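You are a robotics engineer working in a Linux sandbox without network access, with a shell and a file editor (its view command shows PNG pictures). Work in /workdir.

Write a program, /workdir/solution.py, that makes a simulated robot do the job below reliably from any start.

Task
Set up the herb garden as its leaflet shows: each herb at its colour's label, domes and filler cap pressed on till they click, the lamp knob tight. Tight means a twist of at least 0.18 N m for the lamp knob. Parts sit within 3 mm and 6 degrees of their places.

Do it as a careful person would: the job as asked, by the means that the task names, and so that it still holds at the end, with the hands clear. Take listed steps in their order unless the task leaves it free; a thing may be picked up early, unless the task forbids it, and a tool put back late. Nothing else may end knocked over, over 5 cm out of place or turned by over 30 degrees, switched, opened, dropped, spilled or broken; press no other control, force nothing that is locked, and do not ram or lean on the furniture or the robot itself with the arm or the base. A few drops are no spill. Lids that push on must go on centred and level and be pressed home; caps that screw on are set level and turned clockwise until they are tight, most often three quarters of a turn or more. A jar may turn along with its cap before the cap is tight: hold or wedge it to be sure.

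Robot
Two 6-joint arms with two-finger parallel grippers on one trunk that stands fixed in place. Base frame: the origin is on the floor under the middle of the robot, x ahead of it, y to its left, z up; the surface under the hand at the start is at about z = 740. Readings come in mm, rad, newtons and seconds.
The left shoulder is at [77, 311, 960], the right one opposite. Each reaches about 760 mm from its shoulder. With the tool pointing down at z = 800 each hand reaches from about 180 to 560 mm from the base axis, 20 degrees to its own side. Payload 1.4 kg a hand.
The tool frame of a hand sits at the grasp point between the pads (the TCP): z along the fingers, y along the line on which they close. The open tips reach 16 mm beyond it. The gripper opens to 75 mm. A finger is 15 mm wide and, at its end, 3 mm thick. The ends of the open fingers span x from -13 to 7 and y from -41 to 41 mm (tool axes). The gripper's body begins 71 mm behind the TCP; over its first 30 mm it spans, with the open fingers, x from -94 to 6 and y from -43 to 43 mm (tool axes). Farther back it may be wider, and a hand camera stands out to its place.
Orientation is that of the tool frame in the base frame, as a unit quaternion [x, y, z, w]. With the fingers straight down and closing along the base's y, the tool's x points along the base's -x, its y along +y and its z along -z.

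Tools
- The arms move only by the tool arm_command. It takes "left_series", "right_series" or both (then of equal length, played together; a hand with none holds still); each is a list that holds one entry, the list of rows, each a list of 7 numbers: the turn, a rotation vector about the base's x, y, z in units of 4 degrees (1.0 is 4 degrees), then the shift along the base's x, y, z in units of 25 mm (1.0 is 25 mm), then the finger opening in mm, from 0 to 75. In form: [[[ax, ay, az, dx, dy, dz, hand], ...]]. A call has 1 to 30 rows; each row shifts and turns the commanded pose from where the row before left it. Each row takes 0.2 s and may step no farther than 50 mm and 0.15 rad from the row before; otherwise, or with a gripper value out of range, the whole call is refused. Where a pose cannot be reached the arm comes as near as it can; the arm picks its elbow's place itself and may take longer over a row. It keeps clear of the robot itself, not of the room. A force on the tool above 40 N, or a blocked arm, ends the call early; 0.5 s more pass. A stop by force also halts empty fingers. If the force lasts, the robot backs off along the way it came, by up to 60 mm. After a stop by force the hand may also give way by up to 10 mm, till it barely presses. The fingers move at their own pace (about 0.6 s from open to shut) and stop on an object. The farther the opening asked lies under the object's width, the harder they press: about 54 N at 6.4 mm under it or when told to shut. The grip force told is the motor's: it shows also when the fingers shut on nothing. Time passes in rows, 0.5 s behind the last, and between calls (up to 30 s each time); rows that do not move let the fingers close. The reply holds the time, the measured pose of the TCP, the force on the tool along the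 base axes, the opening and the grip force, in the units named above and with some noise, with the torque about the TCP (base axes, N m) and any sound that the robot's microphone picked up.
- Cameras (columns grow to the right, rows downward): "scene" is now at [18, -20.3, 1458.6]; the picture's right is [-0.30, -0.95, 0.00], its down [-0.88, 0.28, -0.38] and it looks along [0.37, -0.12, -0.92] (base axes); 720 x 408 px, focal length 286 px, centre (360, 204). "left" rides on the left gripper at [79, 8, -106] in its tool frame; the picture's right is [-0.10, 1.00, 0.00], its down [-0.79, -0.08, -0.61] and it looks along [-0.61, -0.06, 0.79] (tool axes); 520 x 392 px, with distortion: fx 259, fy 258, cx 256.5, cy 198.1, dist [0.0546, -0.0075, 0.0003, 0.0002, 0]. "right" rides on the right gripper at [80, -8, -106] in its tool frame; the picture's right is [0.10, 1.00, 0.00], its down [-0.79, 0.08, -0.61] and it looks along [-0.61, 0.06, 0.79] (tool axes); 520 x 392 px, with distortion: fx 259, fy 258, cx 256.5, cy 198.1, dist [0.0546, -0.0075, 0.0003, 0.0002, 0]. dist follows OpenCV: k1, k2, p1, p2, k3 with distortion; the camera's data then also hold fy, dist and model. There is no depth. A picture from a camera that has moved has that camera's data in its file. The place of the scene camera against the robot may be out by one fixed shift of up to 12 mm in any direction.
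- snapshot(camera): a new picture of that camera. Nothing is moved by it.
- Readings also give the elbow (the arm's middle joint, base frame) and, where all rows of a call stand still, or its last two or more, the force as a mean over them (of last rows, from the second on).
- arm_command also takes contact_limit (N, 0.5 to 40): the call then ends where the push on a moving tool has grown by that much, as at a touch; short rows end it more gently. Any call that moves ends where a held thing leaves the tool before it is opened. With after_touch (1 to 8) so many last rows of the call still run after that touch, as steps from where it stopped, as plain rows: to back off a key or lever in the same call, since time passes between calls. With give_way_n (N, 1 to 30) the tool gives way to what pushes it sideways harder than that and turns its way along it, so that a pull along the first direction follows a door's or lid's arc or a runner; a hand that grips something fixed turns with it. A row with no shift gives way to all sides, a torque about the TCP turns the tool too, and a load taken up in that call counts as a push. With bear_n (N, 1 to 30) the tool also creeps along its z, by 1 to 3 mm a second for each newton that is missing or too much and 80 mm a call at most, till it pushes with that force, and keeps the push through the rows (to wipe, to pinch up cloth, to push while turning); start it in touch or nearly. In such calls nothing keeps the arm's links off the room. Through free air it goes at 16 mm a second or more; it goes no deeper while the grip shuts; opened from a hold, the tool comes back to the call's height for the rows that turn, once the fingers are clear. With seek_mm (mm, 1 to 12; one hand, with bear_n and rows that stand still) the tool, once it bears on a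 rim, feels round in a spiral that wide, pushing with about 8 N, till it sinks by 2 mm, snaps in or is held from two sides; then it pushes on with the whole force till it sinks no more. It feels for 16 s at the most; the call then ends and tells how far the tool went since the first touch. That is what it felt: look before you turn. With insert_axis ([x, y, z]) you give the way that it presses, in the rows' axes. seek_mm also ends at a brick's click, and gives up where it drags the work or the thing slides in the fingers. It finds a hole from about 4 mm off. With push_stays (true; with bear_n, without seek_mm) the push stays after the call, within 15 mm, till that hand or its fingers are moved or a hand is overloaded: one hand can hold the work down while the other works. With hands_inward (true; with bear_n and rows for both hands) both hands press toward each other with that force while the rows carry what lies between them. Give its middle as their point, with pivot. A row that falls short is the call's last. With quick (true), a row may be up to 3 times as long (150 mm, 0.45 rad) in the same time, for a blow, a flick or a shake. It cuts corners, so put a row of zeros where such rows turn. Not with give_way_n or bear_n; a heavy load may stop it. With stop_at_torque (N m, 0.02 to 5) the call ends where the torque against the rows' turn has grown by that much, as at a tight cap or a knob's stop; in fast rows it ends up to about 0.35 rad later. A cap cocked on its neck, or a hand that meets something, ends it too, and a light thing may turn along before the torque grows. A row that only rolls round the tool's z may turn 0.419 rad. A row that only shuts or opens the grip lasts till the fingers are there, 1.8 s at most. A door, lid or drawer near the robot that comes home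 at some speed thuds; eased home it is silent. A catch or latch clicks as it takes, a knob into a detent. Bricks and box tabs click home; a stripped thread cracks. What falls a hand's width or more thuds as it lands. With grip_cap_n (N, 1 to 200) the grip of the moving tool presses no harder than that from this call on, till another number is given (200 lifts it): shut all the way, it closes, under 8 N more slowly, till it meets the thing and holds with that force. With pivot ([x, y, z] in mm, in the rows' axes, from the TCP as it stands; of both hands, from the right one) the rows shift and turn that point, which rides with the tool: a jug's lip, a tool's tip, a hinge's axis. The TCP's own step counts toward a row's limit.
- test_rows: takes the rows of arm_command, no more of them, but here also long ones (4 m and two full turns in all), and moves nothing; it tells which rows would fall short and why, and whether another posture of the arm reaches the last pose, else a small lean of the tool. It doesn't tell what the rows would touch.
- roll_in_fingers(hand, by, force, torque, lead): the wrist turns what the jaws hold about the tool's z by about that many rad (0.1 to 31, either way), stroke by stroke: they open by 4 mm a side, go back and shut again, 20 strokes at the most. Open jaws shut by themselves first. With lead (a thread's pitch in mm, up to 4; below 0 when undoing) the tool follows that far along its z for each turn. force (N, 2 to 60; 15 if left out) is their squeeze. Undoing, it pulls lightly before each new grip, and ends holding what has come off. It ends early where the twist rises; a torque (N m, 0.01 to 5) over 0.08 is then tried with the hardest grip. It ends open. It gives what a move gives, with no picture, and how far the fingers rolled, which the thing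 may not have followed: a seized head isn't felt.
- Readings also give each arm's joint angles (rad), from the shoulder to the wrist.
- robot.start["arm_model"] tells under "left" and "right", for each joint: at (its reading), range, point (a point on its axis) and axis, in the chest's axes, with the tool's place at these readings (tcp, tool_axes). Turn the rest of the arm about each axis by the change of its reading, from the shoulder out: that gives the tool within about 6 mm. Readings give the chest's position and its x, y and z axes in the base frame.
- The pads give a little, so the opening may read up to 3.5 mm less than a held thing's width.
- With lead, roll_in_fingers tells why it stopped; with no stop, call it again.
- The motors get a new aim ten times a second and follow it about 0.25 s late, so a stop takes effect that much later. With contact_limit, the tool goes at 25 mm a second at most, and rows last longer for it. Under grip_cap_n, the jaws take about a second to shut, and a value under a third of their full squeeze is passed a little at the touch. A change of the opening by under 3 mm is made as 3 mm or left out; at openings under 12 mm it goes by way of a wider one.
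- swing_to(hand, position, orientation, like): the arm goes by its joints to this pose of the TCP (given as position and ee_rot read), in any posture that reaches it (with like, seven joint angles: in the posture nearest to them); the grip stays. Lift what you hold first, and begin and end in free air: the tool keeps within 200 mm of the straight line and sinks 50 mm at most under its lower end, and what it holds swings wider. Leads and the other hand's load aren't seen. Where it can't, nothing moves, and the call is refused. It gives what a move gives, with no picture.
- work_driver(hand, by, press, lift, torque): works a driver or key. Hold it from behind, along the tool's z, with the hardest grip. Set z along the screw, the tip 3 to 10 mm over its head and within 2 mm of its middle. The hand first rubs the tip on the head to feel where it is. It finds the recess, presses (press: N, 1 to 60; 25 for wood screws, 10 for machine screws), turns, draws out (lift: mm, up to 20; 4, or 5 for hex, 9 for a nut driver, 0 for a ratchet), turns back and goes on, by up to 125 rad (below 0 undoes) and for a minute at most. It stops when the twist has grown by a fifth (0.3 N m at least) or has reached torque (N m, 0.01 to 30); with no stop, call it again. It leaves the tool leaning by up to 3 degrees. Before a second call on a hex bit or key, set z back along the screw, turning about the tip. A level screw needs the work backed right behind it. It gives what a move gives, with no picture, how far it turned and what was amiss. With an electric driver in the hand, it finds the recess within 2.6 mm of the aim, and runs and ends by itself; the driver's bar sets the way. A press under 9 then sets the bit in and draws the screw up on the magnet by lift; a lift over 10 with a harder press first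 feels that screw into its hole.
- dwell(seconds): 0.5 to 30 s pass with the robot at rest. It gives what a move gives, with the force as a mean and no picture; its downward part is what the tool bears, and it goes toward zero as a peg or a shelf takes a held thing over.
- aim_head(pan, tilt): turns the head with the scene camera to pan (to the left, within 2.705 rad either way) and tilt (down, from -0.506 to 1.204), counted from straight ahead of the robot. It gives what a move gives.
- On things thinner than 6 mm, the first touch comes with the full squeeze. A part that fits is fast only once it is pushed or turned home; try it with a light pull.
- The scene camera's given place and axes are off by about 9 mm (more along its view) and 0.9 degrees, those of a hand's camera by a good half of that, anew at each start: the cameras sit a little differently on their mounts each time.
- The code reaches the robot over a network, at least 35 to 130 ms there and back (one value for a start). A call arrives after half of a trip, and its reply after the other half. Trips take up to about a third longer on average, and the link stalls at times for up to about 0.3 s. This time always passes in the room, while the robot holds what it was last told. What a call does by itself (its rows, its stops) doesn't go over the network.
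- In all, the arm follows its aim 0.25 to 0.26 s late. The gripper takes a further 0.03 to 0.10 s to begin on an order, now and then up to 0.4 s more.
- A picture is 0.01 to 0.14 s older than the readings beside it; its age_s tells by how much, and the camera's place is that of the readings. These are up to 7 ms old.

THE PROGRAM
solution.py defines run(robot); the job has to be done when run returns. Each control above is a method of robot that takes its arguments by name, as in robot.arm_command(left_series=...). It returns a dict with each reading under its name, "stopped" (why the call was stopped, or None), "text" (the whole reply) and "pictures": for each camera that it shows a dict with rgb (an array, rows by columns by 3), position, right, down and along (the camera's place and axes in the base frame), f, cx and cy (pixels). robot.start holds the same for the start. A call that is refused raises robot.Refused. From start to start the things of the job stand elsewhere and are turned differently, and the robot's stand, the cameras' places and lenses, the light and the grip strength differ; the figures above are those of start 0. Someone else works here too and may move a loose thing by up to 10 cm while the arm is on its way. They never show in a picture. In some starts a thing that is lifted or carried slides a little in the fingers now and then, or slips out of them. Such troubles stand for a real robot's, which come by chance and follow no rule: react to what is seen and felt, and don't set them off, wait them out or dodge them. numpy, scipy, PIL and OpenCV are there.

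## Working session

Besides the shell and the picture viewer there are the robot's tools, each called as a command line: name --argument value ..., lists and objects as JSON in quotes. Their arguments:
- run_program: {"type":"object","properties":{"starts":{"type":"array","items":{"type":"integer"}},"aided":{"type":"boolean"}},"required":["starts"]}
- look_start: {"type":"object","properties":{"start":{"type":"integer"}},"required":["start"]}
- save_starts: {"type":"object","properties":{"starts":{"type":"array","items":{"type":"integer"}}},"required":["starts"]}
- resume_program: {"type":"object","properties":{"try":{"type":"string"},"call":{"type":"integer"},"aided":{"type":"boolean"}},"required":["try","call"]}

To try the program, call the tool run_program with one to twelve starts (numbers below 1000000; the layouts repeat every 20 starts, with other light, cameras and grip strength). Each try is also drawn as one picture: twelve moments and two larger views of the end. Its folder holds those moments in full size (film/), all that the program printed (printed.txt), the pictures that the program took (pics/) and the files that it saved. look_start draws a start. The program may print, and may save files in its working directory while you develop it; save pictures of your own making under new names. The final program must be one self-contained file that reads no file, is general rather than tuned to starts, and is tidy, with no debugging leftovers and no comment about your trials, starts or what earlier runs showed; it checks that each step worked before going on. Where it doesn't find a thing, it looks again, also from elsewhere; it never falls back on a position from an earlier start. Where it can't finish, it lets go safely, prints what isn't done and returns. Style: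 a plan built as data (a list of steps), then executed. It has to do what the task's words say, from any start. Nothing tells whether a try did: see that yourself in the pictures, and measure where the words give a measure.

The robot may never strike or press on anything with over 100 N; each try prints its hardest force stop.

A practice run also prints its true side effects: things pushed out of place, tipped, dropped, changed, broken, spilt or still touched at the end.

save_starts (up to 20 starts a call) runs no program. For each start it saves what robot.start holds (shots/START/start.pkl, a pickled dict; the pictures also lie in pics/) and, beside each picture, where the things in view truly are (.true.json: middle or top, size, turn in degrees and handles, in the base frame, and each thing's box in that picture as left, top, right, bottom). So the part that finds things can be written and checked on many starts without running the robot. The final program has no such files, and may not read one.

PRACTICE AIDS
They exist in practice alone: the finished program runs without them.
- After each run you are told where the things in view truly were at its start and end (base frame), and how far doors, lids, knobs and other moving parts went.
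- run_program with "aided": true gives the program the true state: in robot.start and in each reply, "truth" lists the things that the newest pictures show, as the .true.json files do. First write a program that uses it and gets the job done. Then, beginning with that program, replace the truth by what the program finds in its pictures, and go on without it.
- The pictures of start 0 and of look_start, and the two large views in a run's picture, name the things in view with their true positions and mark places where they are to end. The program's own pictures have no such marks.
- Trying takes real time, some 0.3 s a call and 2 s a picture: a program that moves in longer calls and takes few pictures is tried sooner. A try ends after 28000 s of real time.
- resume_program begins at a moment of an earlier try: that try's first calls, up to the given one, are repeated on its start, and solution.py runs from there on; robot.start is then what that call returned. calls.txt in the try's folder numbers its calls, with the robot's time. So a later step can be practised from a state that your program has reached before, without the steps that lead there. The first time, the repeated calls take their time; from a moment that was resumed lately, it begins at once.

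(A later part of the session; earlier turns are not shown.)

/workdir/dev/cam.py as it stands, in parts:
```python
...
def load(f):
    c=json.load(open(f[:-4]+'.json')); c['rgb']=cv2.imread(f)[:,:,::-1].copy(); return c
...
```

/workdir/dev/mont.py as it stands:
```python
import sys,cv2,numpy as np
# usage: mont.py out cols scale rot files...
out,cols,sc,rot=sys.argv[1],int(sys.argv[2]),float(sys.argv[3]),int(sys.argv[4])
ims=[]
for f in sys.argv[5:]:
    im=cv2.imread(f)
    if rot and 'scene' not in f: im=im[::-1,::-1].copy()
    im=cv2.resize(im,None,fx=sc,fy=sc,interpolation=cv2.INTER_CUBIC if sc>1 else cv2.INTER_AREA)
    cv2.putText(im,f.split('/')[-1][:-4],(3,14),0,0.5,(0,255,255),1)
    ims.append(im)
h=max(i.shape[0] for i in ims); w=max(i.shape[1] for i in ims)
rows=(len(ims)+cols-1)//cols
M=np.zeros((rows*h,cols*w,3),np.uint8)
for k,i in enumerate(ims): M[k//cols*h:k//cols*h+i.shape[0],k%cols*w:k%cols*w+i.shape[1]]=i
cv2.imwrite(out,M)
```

View /workdir/pics/m.png

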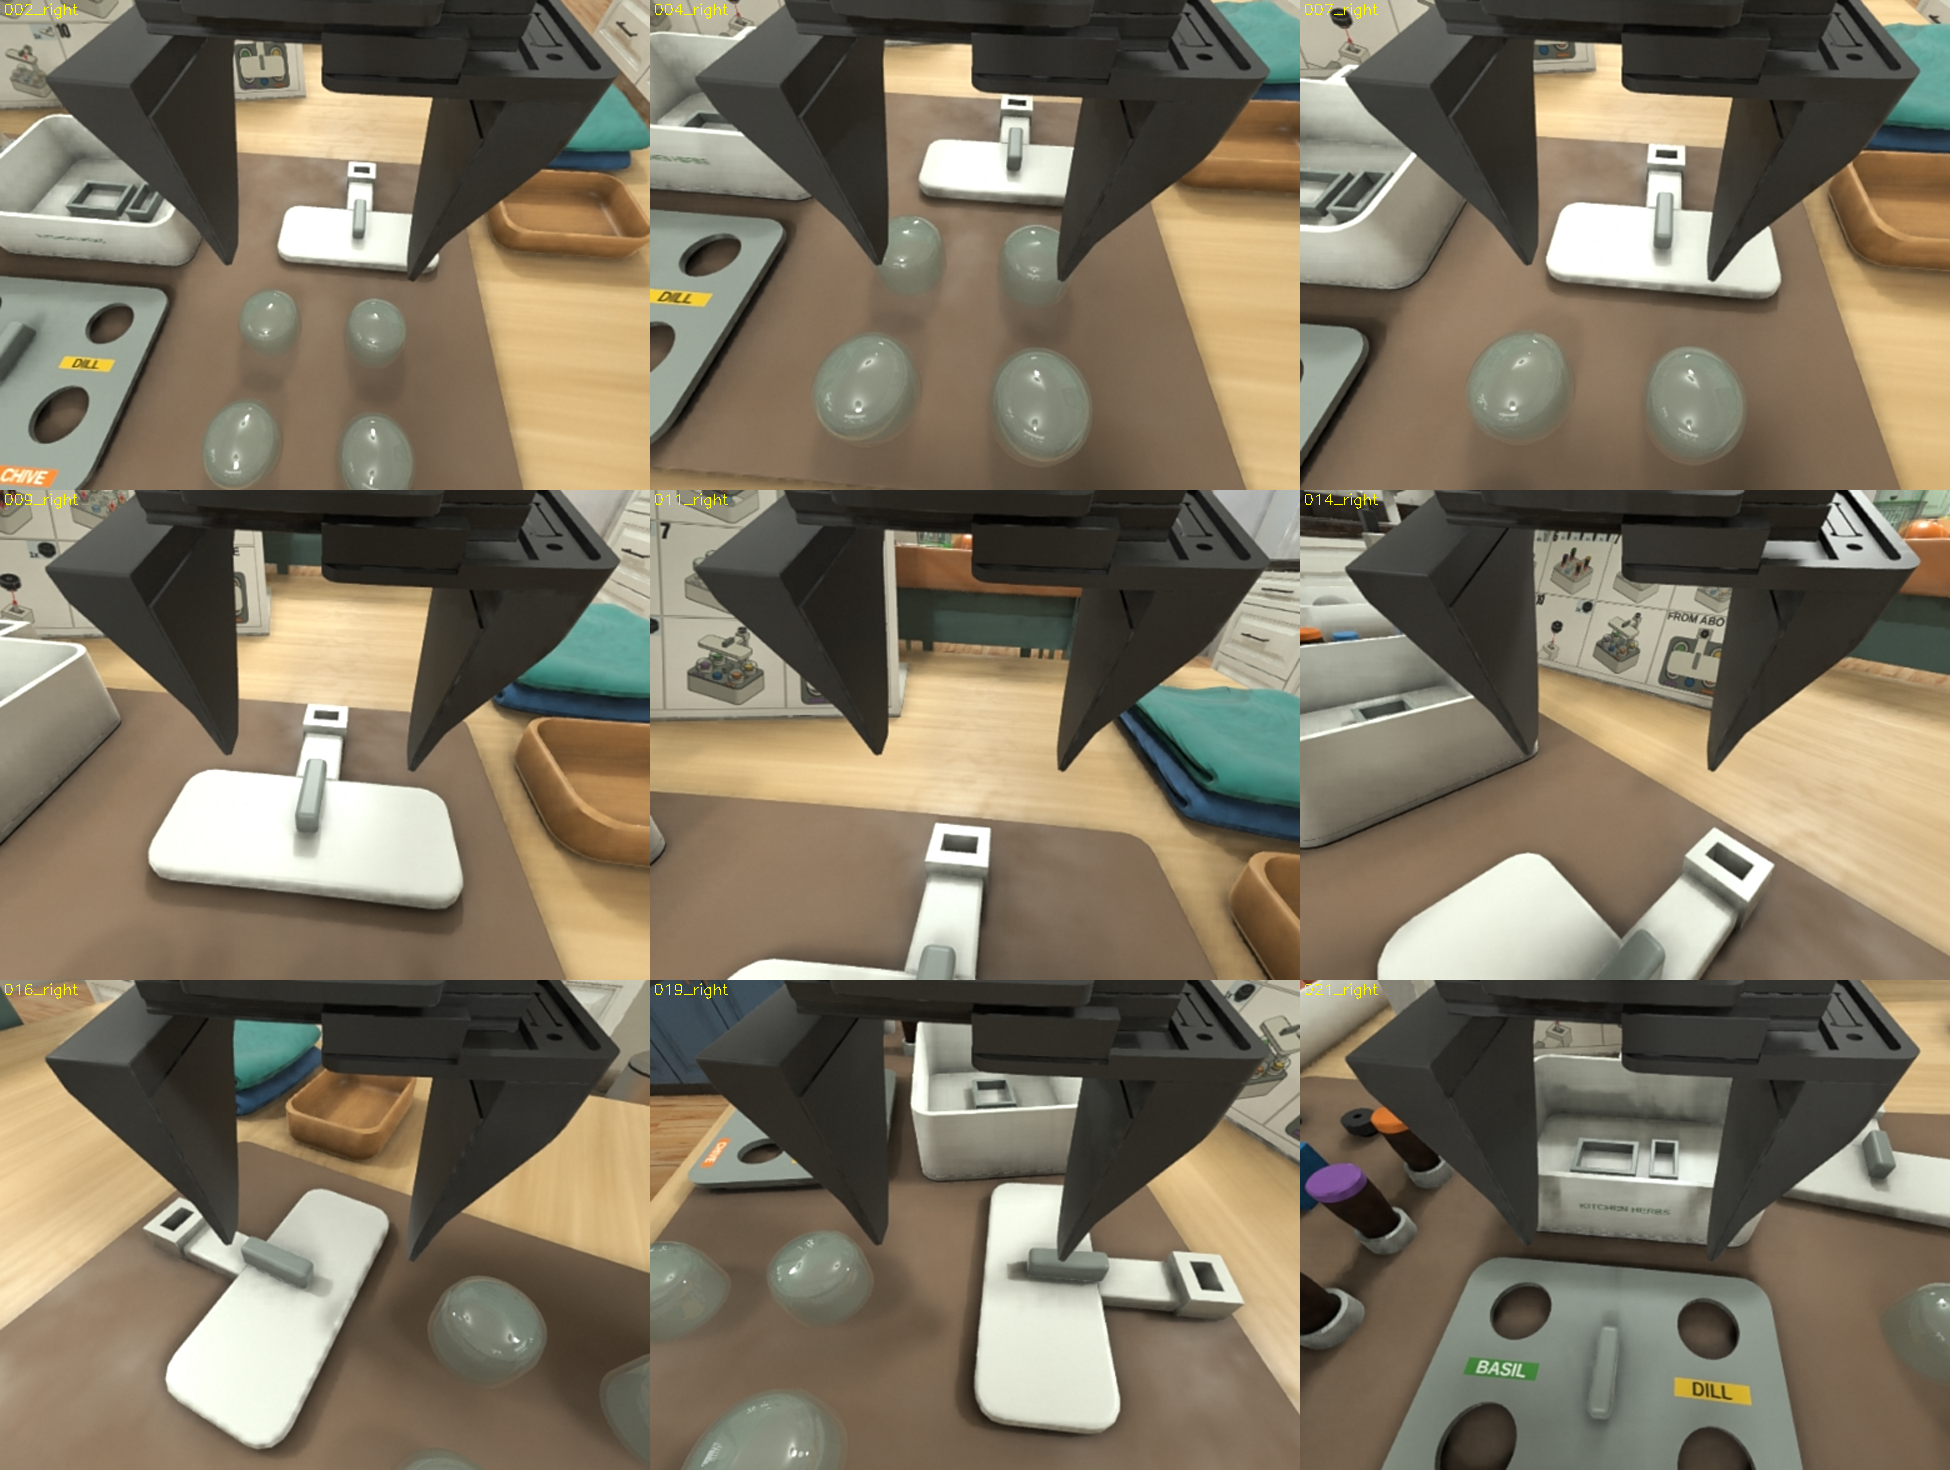

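View /workdir/pics/m2.png

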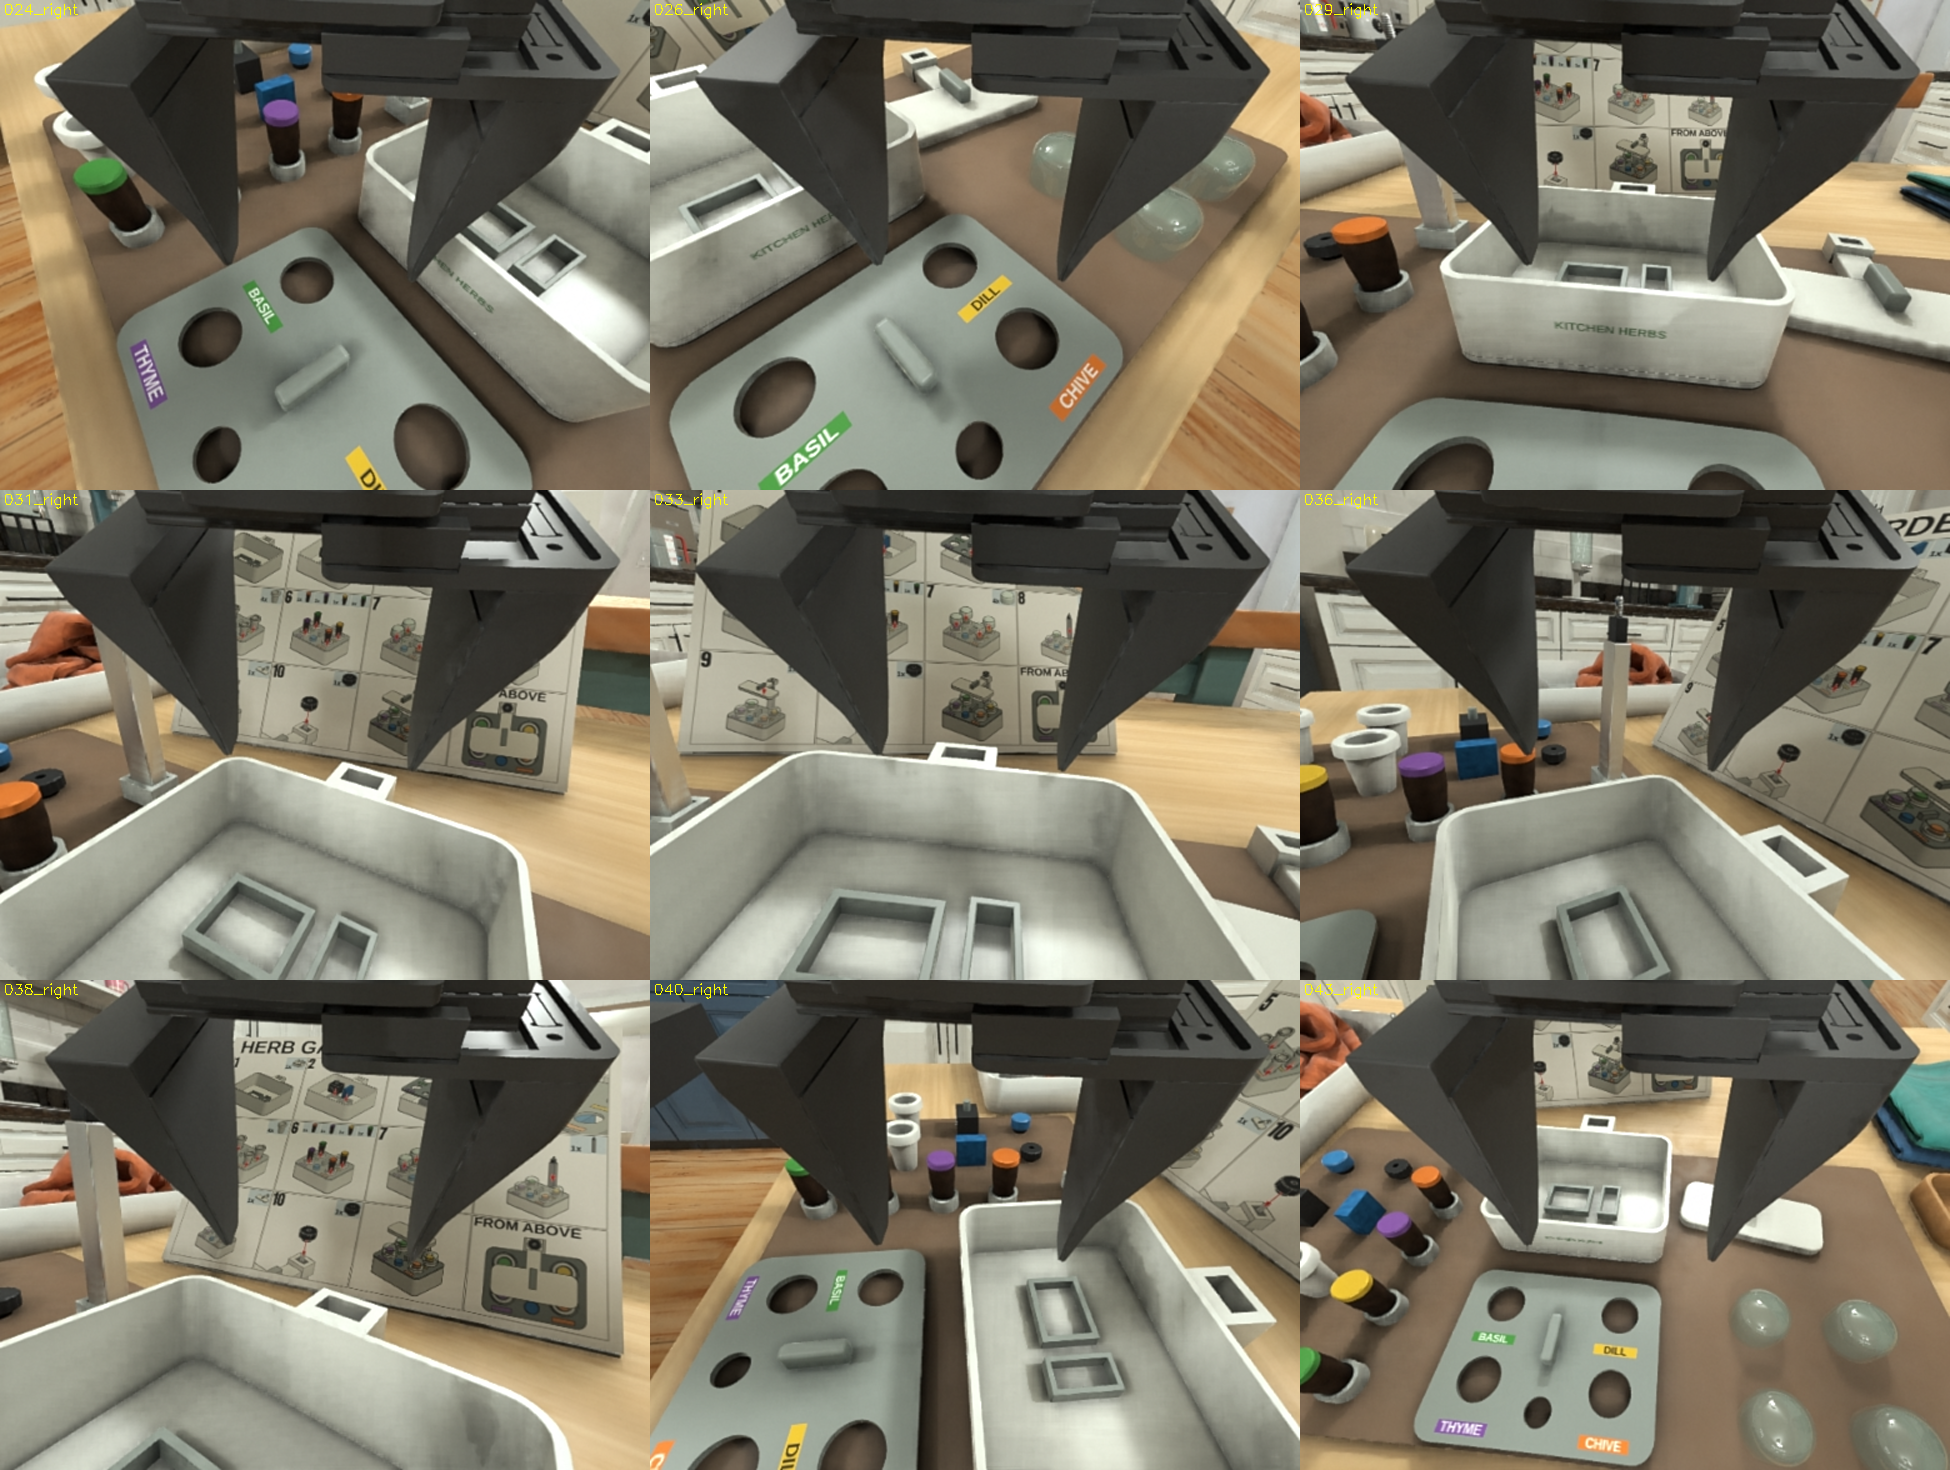

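View /workdir/pics/m3.png

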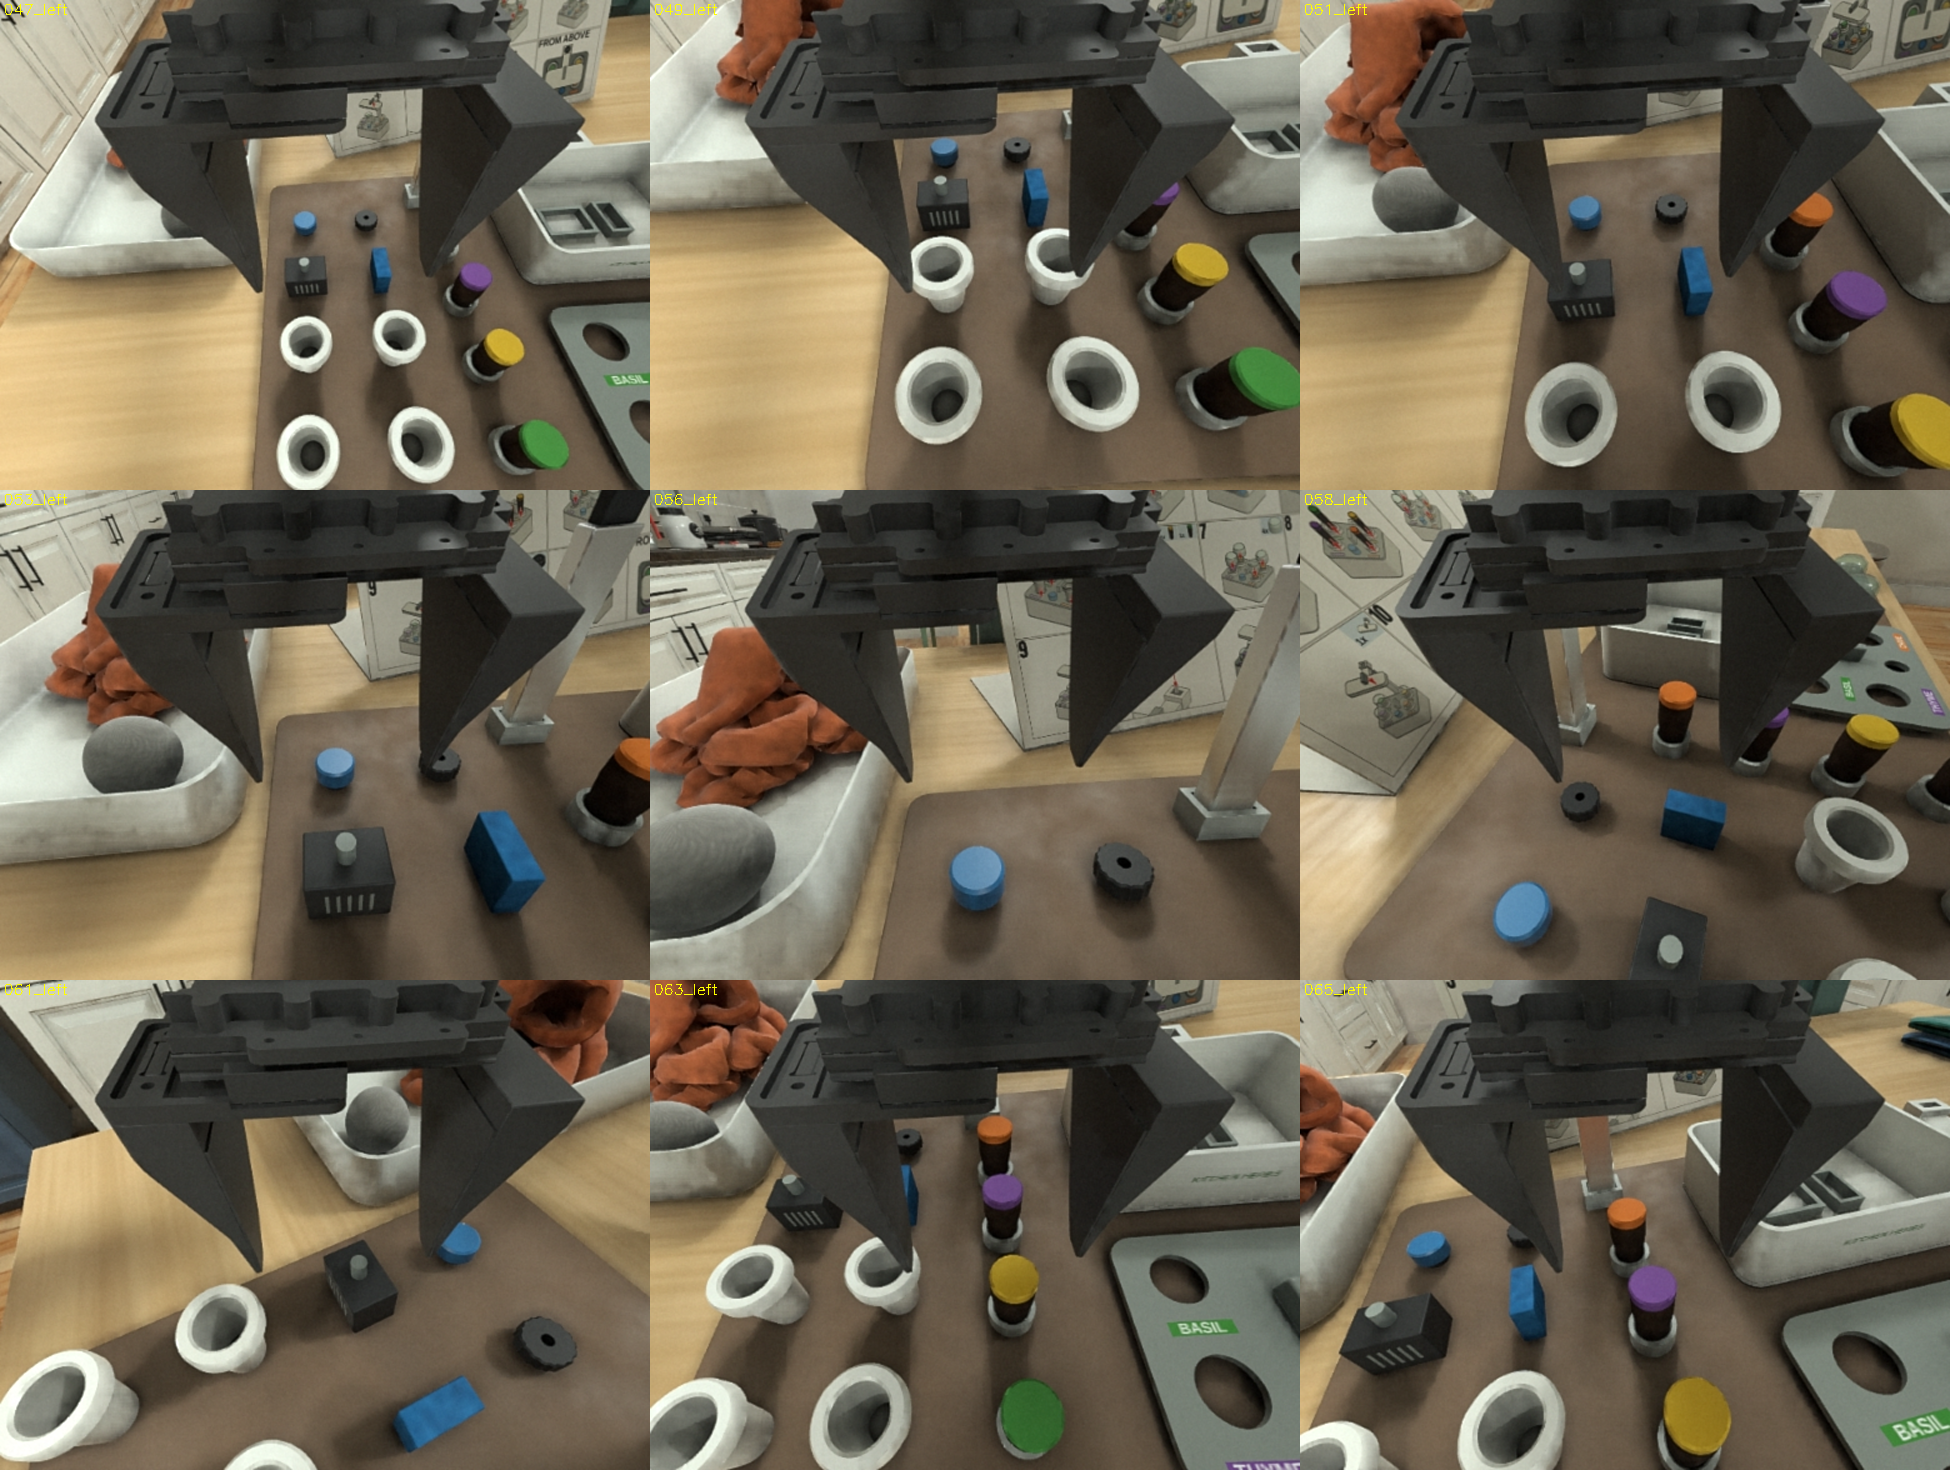

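```bash
cd /workdir; cat > dev/crop.py <<'E'
import sys,cv2,numpy as np
# crop.py out cols size  file:cx,cy,half ...   (coords in the 180-rotated picture, native px)
out,cols,size=sys.argv[1],int(sys.argv[2]),int(sys.argv[3])
ims=[]
for a in sys.argv[4:]:
    f,b=a.split(':'); v=[float(x) for x in b.split(',')]; cx,cy,h=v[:3]; g=v[3] if len(v)>3 else 1
    im=cv2.imread(f)
    if 'scene' not in f and 'film' not in f: im=im[::-1,::-1].copy()
    s=size/(2*h); M=np.array([[s,0,size/2-s*cx],[0,s,size/2-s*cy]])
    im=cv2.warpAffine(im,M,(size,size),flags=cv2.INTER_CUBIC)
    im=(255*(im/255.)**g).astype(np.uint8)
    cv2.putText(im,f.split('/')[-1][:-4],(3,14),0,0.5,(0,255,255),1); ims.append(im)
while len(ims)%cols: ims.append(np.zeros_like(ims[0]))
cv2.imwrite(out,np.vstack([np.hstack(ims[i:i+cols]) for i in range(0,len(ims),cols)]))
E
D=runs/005_start1/pics; python3 dev/crop.py pics/m.png 4 400 $D/056_left.png:262,310,40 $D/056_left.png:378,308,40,0.6 $D/053_left.png:278,300,55,0.6 $D/058_left.png:440,285,55 $D/036_right.png:255,115,45,0.7 $D/029_right.png:55,212,55,0.7 $D/016_right.png:390,280,60 $D/014_right.png:340,315,55 $D/056_left.png:460,245,50 $D/036_right.png:95,215,50 $D/038_right.png:275,275,50 $D/019_right.png:335,230,50;  python3 dev/mont.py pics/m4.png 3 1 1 $(ls $D/*.png | tail -6)
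```

```text
(no output)
```

View /workdir/pics/m.png

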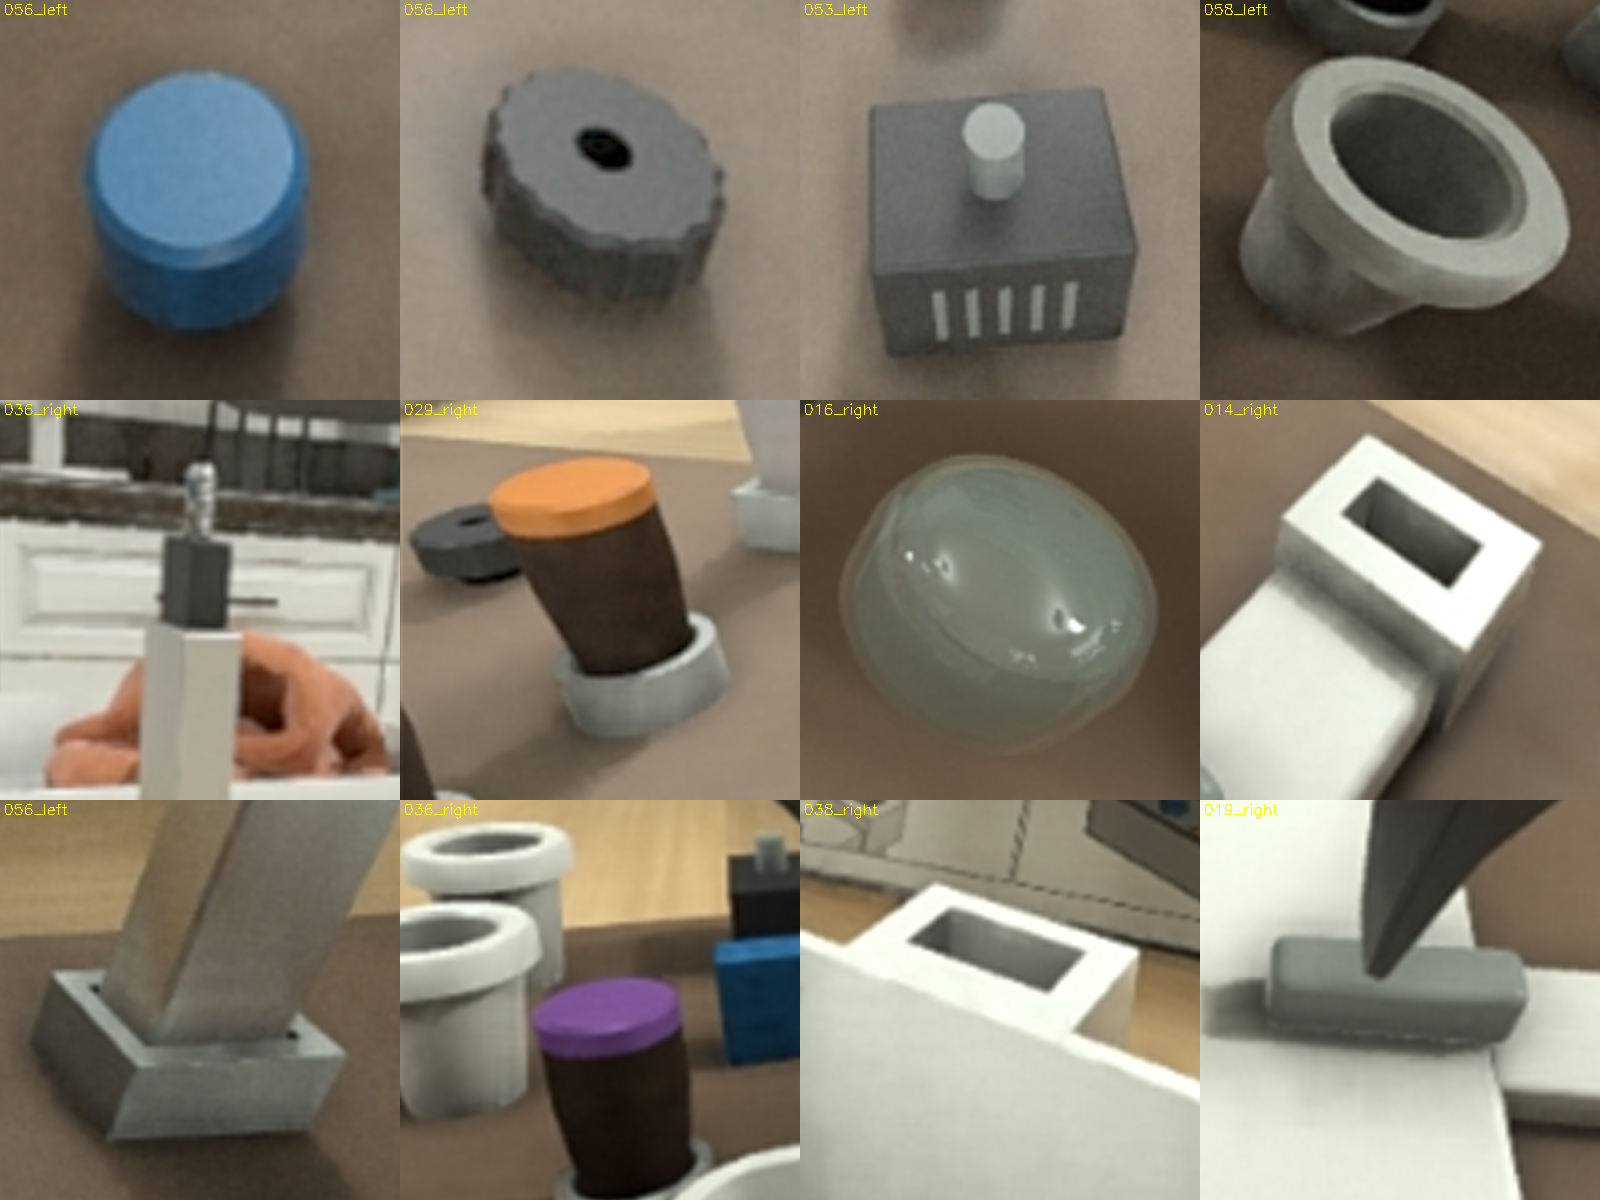

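View /workdir/pics/m4.png

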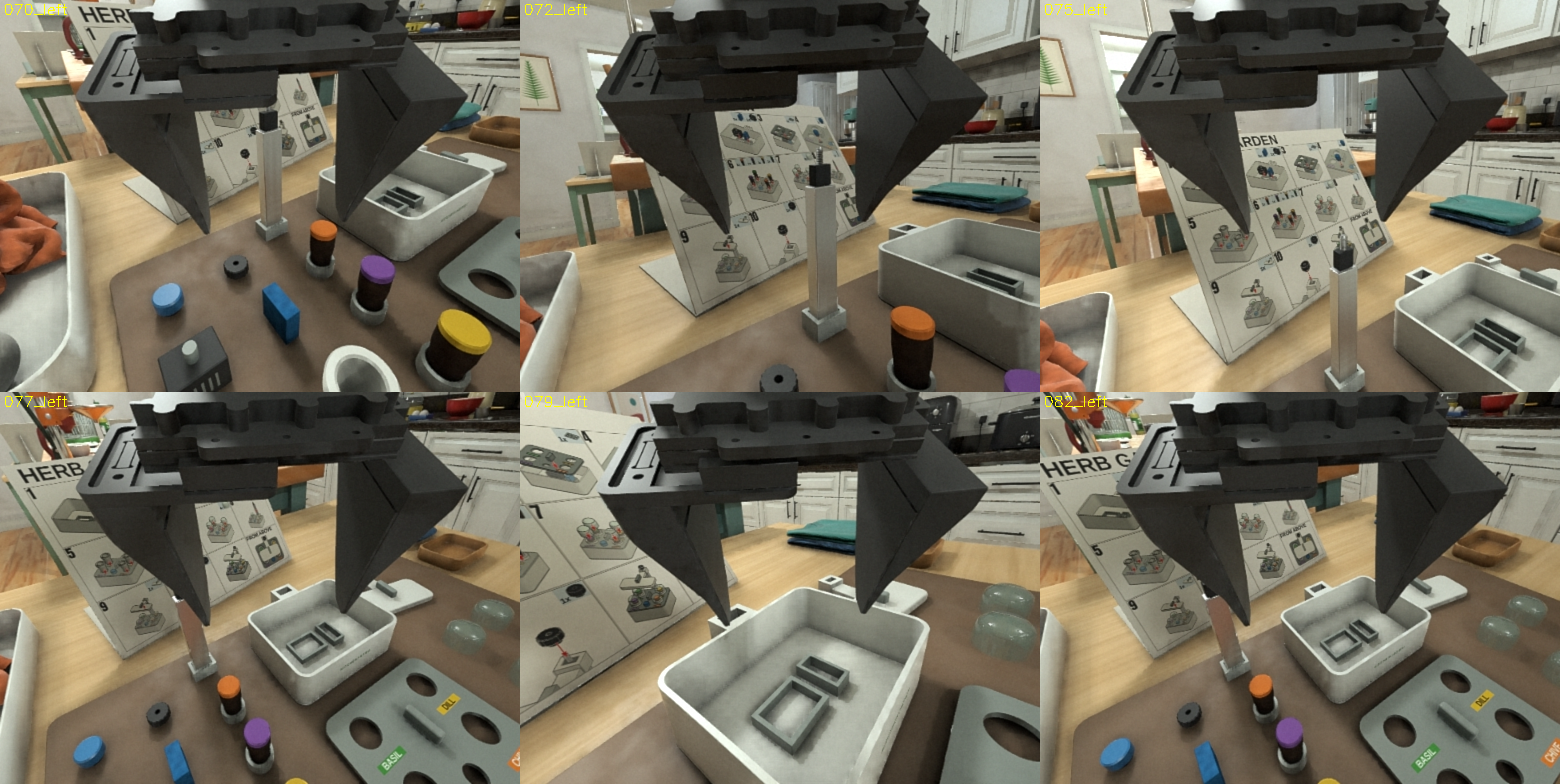

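```bash
cd /workdir; cat > dev/t3.py <<'E'
import pickle,numpy as np
from scipy.spatial.transform import Rotation as Rot
np.set_printoptions(precision=2,suppress=True,linewidth=150)
for s in range(20):
    st=pickle.load(open(f'shots/{s}/start.pkl','rb')); o=[]
    for h in ('left','right'):
        p=st['pictures'][h]; R=Rot.from_quat(st[h+'_ee_rot']).as_matrix()
        o.append(f"{R.T@(p['position']-st[h+'_position'])} {R.T@p['along']} f{p['f']:.0f} {p['cx']} {p['cy']} {p['dist'][0]}")
    p=st['pictures']['scene']
    print(s,*o,p['position'],p['f'],p['rgb'].shape[:2],st['pictures']['left']['rgb'].shape[:2])
E
python3 dev/t3.py; python3 dev/mont.py pics/m.png 5 0.75 1 shots/{0,2,3,4,5}/pics/000_left.png shots/{0,2,3,4,5}/pics/000_right.png shots/{6,7,8,9,10}/pics/000_left.png shots/{6,7,8,9,10}/pics/000_right.png
```

```text
0 [  79.18    8.22 -106.12] [-0.61 -0.06  0.79] f259 256.5 198.1 0.0546 [  79.46   -8.72 -106.16] [-0.61  0.06  0.79] f259 256.5 198.1 0.0546 [  18.   -20.3 1458.6] 285.9 (408, 720) (392, 520)
1 [  79.15    8.1  -106.17] [-0.61 -0.06  0.79] f259 256.5 198.1 0.0546 [  79.74   -8.58 -106.37] [-0.61  0.06  0.79] f259 256.5 198.1 0.0546 [  39.     2.5 1473.9] 298.7 (408, 720) (392, 520)
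2 [  80.11    7.43 -106.  ] [-0.61 -0.06  0.79] f259 256.5 198.1 0.0546 [  76.4    -6.76 -102.49] [-0.61  0.06  0.79] f259 256.5 198.1 0.0546 [  36.9   -2.9 1471.9] 314.0 (408, 720) (392, 520)
3 [  79.82    8.04 -106.04] [-0.61 -0.06  0.79] f259 256.5 198.1 0.0546 [  78.73   -8.31 -106.09] [-0.61  0.06  0.79] f259 256.5 198.1 0.0546 [  34.9  -15.8 1471.3] 299.4 (408, 720) (392, 520)
4 [  79.69    7.52 -106.33] [-0.61 -0.06  0.79] f259 256.5 198.1 0.0546 [  79.16   -6.94 -106.43] [-0.61  0.06  0.79] f259 256.5 198.1 0.0546 [  29.8  -24.1 1468.5] 268.1 (408, 720) (392, 520)
5 [  79.75    7.44 -106.12] [-0.61 -0.06  0.79] f259 256.5 198.1 0.0546 [  79.23   -7.1  -106.19] [-0.61  0.06  0.79] f259 256.5 198.1 0.0546 [  38.4    1.4 1473.4] 303.8 (408, 720) (392, 520)
6 [  78.37    7.16 -104.44] [-0.61 -0.06  0.79] f259 256.5 198.1 0.0546 [  79.62   -7.4  -106.15] [-0.61  0.06  0.79] f259 256.5 198.1 0.0546 [  38.2    3.7 1473.1] 246.1 (408, 720) (392, 520)
7 [  79.61    7.33 -106.  ] [-0.61 -0.06  0.79] f259 256.5 198.1 0.0546 [  80.23   -7.54 -106.05] [-0.61  0.06  0.79] f259 256.5 198.1 0.0546 [  42.6  -20.9 1480.8] 338.0 (408, 720) (392, 520)
8 [  79.5     8.02 -106.07] [-0.61 -0.06  0.79] f259 256.5 198.1 0.0546 [  79.     -8.22 -106.09] [-0.61  0.06  0.79] f259 256.5 198.1 0.0546 [  44.9  -11.6 1481.5] 302.0 (408, 720) (392, 520)
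9 [  79.7     7.19 -106.01] [-0.61 -0.06  0.79] f259 256.5 198.1 0.0546 [  80.01   -7.11 -106.17] [-0.61  0.06  0.79] f259 256.5 198.1 0.0546 [  36.9    8.3 1472.2] 258.7 (408, 720) (392, 520)
10 [  80.11    7.94 -106.19] [-0.61 -0.06  0.79] f259 256.5 198.1 0.0546 [  78.59   -8.45 -106.3 ] [-0.61  0.06  0.79] f259 256.5 198.1 0.0546 [  23.8  -27.7 1464.7] 298.1 (408, 720) (392, 520)
11 [  79.41    8.04 -106.2 ] [-0.61 -0.06  0.79] f259 256.5 198.1 0.0546 [  79.55   -8.76 -106.34] [-0.61  0.06  0.79] f259 256.5 198.1 0.0546 [  39.     1.4 1473.9] 294.8 (408, 720) (392, 520)
12 [  79.1     7.94 -105.94] [-0.61 -0.06  0.79] f259 256.5 198.1 0.0546 [  80.22   -7.59 -106.35] [-0.61  0.06  0.79] f259 256.5 198.1 0.0546 [  29.   -22.1 1467.3] 335.0 (408, 720) (392, 520)
13 [  79.34    7.34 -106.38] [-0.61 -0.06  0.79] f259 256.5 198.1 0.0546 [  80.54   -7.61 -106.21] [-0.61  0.06  0.79] f259 256.5 198.1 0.0546 [  32.4  -18.8 1469.5] 253.3 (408, 720) (392, 520)
14 [  79.5     7.92 -106.47] [-0.61 -0.06  0.79] f259 256.5 198.1 0.0546 [  78.46   -8.13 -106.38] [-0.61  0.06  0.79] f259 256.5 198.1 0.0546 [  36.2    9.8 1471.7] 282.3 (408, 720) (392, 520)
15 [  78.95    8.54 -106.32] [-0.61 -0.06  0.79] f259 256.5 198.1 0.0546 [  80.24   -8.89 -106.26] [-0.61  0.06  0.79] f259 256.5 198.1 0.0546 [  46.3   26.9 1487.5] 249.0 (408, 720) (392, 520)
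16 [  79.56    7.5  -106.58] [-0.61 -0.06  0.79] f259 256.5 198.1 0.0546 [  80.79   -6.99 -105.54] [-0.61  0.06  0.79] f259 256.5 198.1 0.0546 [  46.9  -20.2 1486. ] 256.7 (408, 720) (392, 520)
17 [  79.6     7.07 -106.33] [-0.61 -0.06  0.79] f259 256.5 198.1 0.0546 [  79.7    -7.17 -106.43] [-0.61  0.06  0.79] f259 256.5 198.1 0.0546 [  38.9    3.3 1473.8] 290.2 (408, 720) (392, 520)
18 [  79.38    7.88 -106.17] [-0.61 -0.06  0.79] f259 256.5 198.1 0.0546 [  79.49   -8.45 -105.9 ] [-0.61  0.06  0.79] f259 256.5 198.1 0.0546 [  40.2   -5.1 1475.3] 280.7 (408, 720) (392, 520)
19 [  79.83    7.73 -106.35] [-0.61 -0.06  0.79] f259 256.5 198.1 0.0546 [  78.59   -7.18 -106.09] [-0.61  0.06  0.79] f259 256.5 198.1 0.0546 [  36.5   -2.2 1471.4] 329.4 (408, 720) (392, 520)
```

View /workdir/pics/m.png

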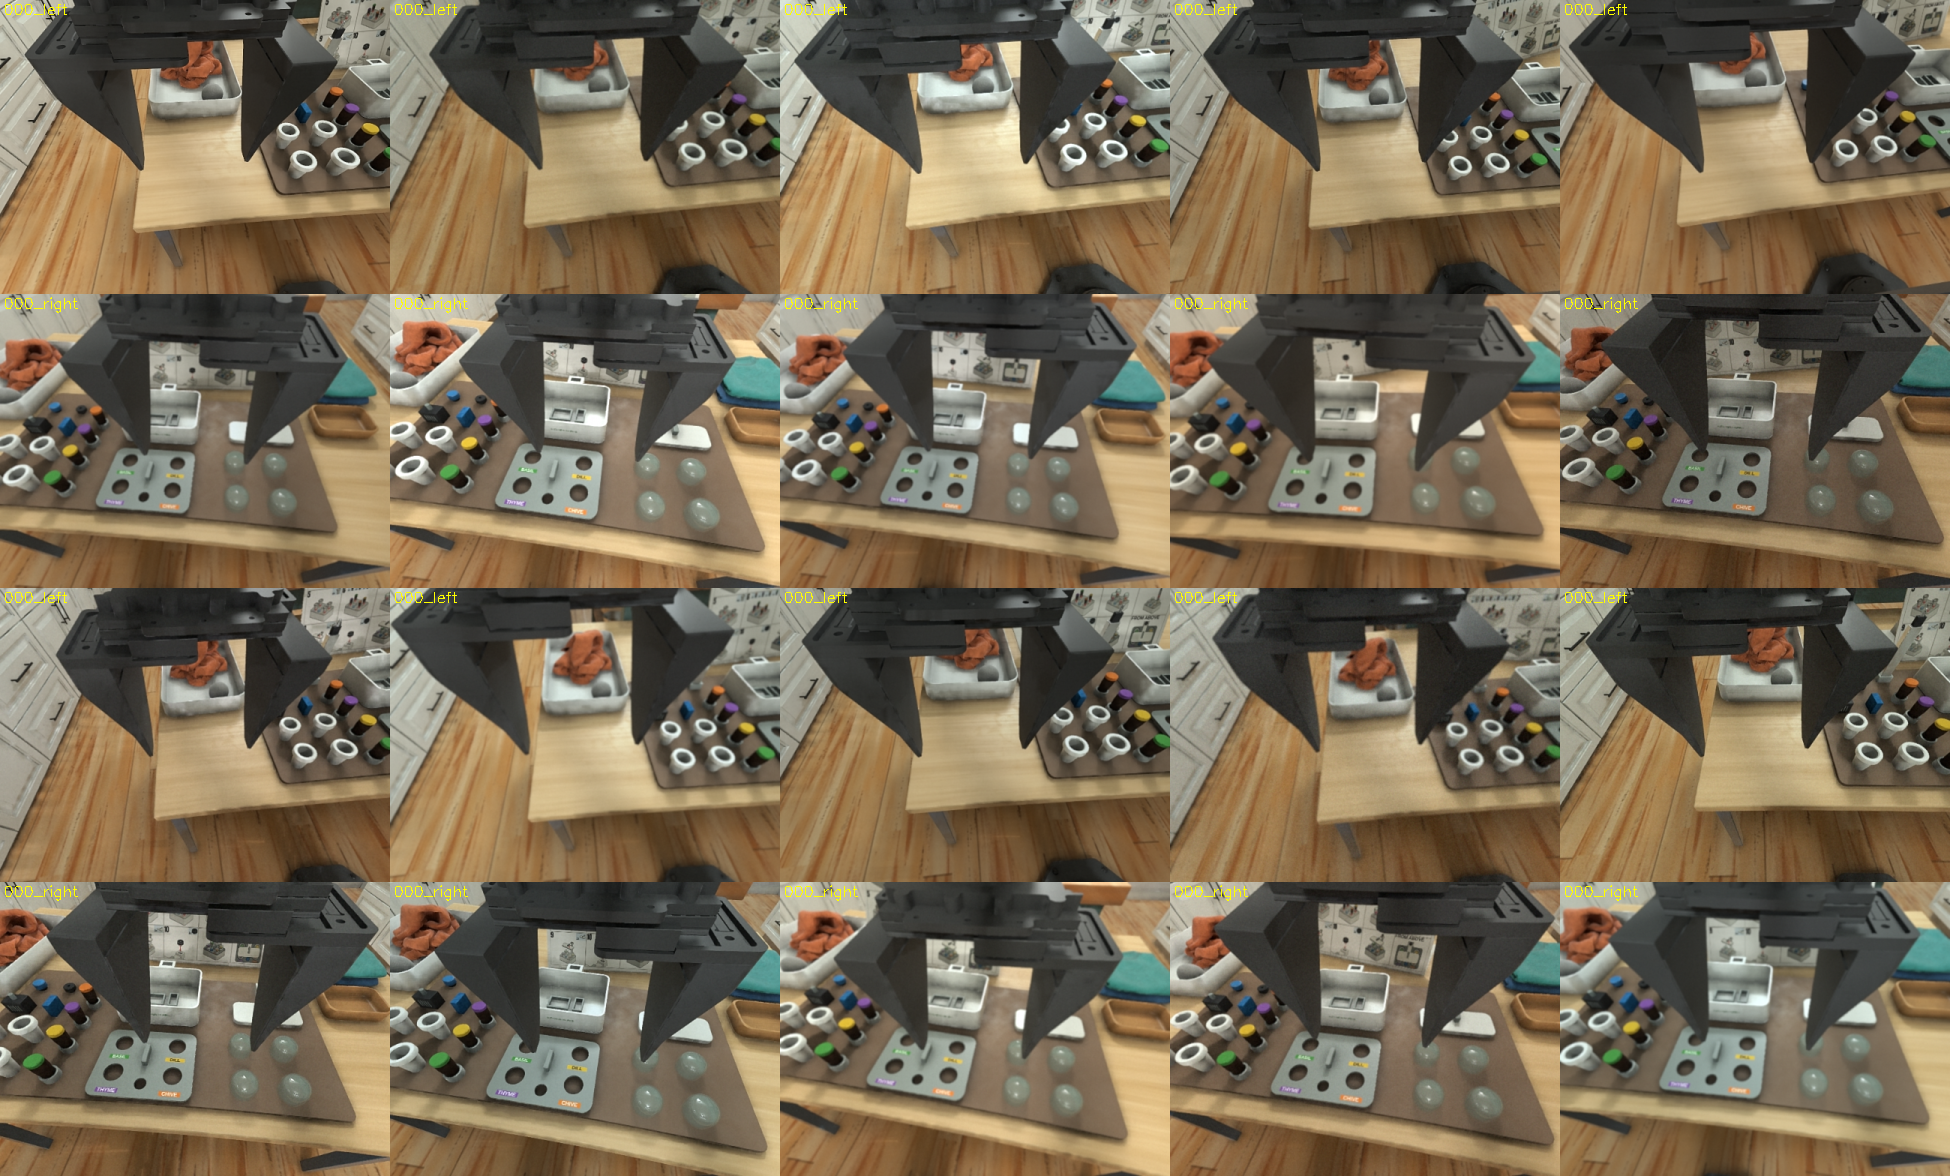

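```bash
cd /workdir; cat > dev/t4.py <<'E'
import sys; sys.path.insert(0,'/workdir/dev')
from base import *; from kin import *
np.set_printoptions(precision=2,suppress=True,linewidth=150)
st=pickle.load(open('shots/1/start.pkl','rb'))
K={h:Kin(st,h) for h in('left','right')}
for n,h,p,r in pickle.load(open('runs/005_start1/log.pkl','rb'))[::3]:
    R=Rot.from_quat(r[h+'_ee_rot']).as_matrix()
    q=np.array(r[h+'_joint angles'])[[0,1,3,4,5,6]]
    pp,RR=K[h].fk(q)
    print(h,R.T@(p['position']-r[h+'_position']),RR.T@(p['position']-pp),np.round(1000*R.T@p['along']),np.round(1000*R.T@p['right']),p['age_s'])
E
python3 dev/t4.py; python3 dev/crop.py pics/m.png 2 800 runs/004_start1/pics/003_right.png:130,130,130,0.6 runs/004_start1/pics/003_right.png:390,130,130,0.6 runs/004_start1/pics/022_left.png:150,130,130,0.6 runs/004_start1/pics/022_left.png:390,130,130,0.6
```

```text
right [  79.65   -8.72 -106.26] [  79.73   -8.28 -106.67] [-608.   61.  791.] [100. 995.  -0.] 0.105
right [  79.74   -8.64 -106.17] [  79.75   -8.96 -105.94] [-609.   60.  791.] [ 98. 995.   1.] 0.108
right [  78.41   -8.15 -106.07] [  78.88   -8.41 -106.37] [-609.   59.  791.] [ 99. 995.   2.] 0.098
right [  80.62   -8.58 -106.16] [  80.43   -8.75 -106.64] [-609.   61.  791.] [ 99. 995.  -0.] 0.121
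right [  80.03   -8.4  -106.34] [  79.38   -8.6  -106.61] [-609.   61.  791.] [ 99. 995.  -1.] 0.096
right [  80.07   -8.4  -106.68] [  80.13   -8.2  -106.15] [-608.   61.  791.] [ 98. 995.  -2.] 0.106
left [  79.37    8.2  -106.29] [  79.21    8.02 -106.19] [-610.  -60.  790.] [-96. 995.   1.] 0.097
left [  79.35    8.12 -106.44] [  79.07    8.27 -106.65] [-608.  -59.  792.] [-96. 995.   1.] 0.106
left [  79.      7.71 -106.39] [  79.25    7.88 -106.75] [-609.  -58.  791.] [-97. 995.  -1.] 0.096
left [  79.47    7.92 -106.29] [  79.89    8.01 -106.34] [-609.  -58.  791.] [-94. 995.   1.] 0.114
left [  79.55    8.19 -106.53] [  79.64    8.39 -106.44] [-609.  -58.  791.] [-95. 995.  -0.] 0.111
left [  79.31    8.18 -106.22] [  79.62    8.49 -106.36] [-608.  -58.  792.] [-96. 995.  -0.] 0.126
```

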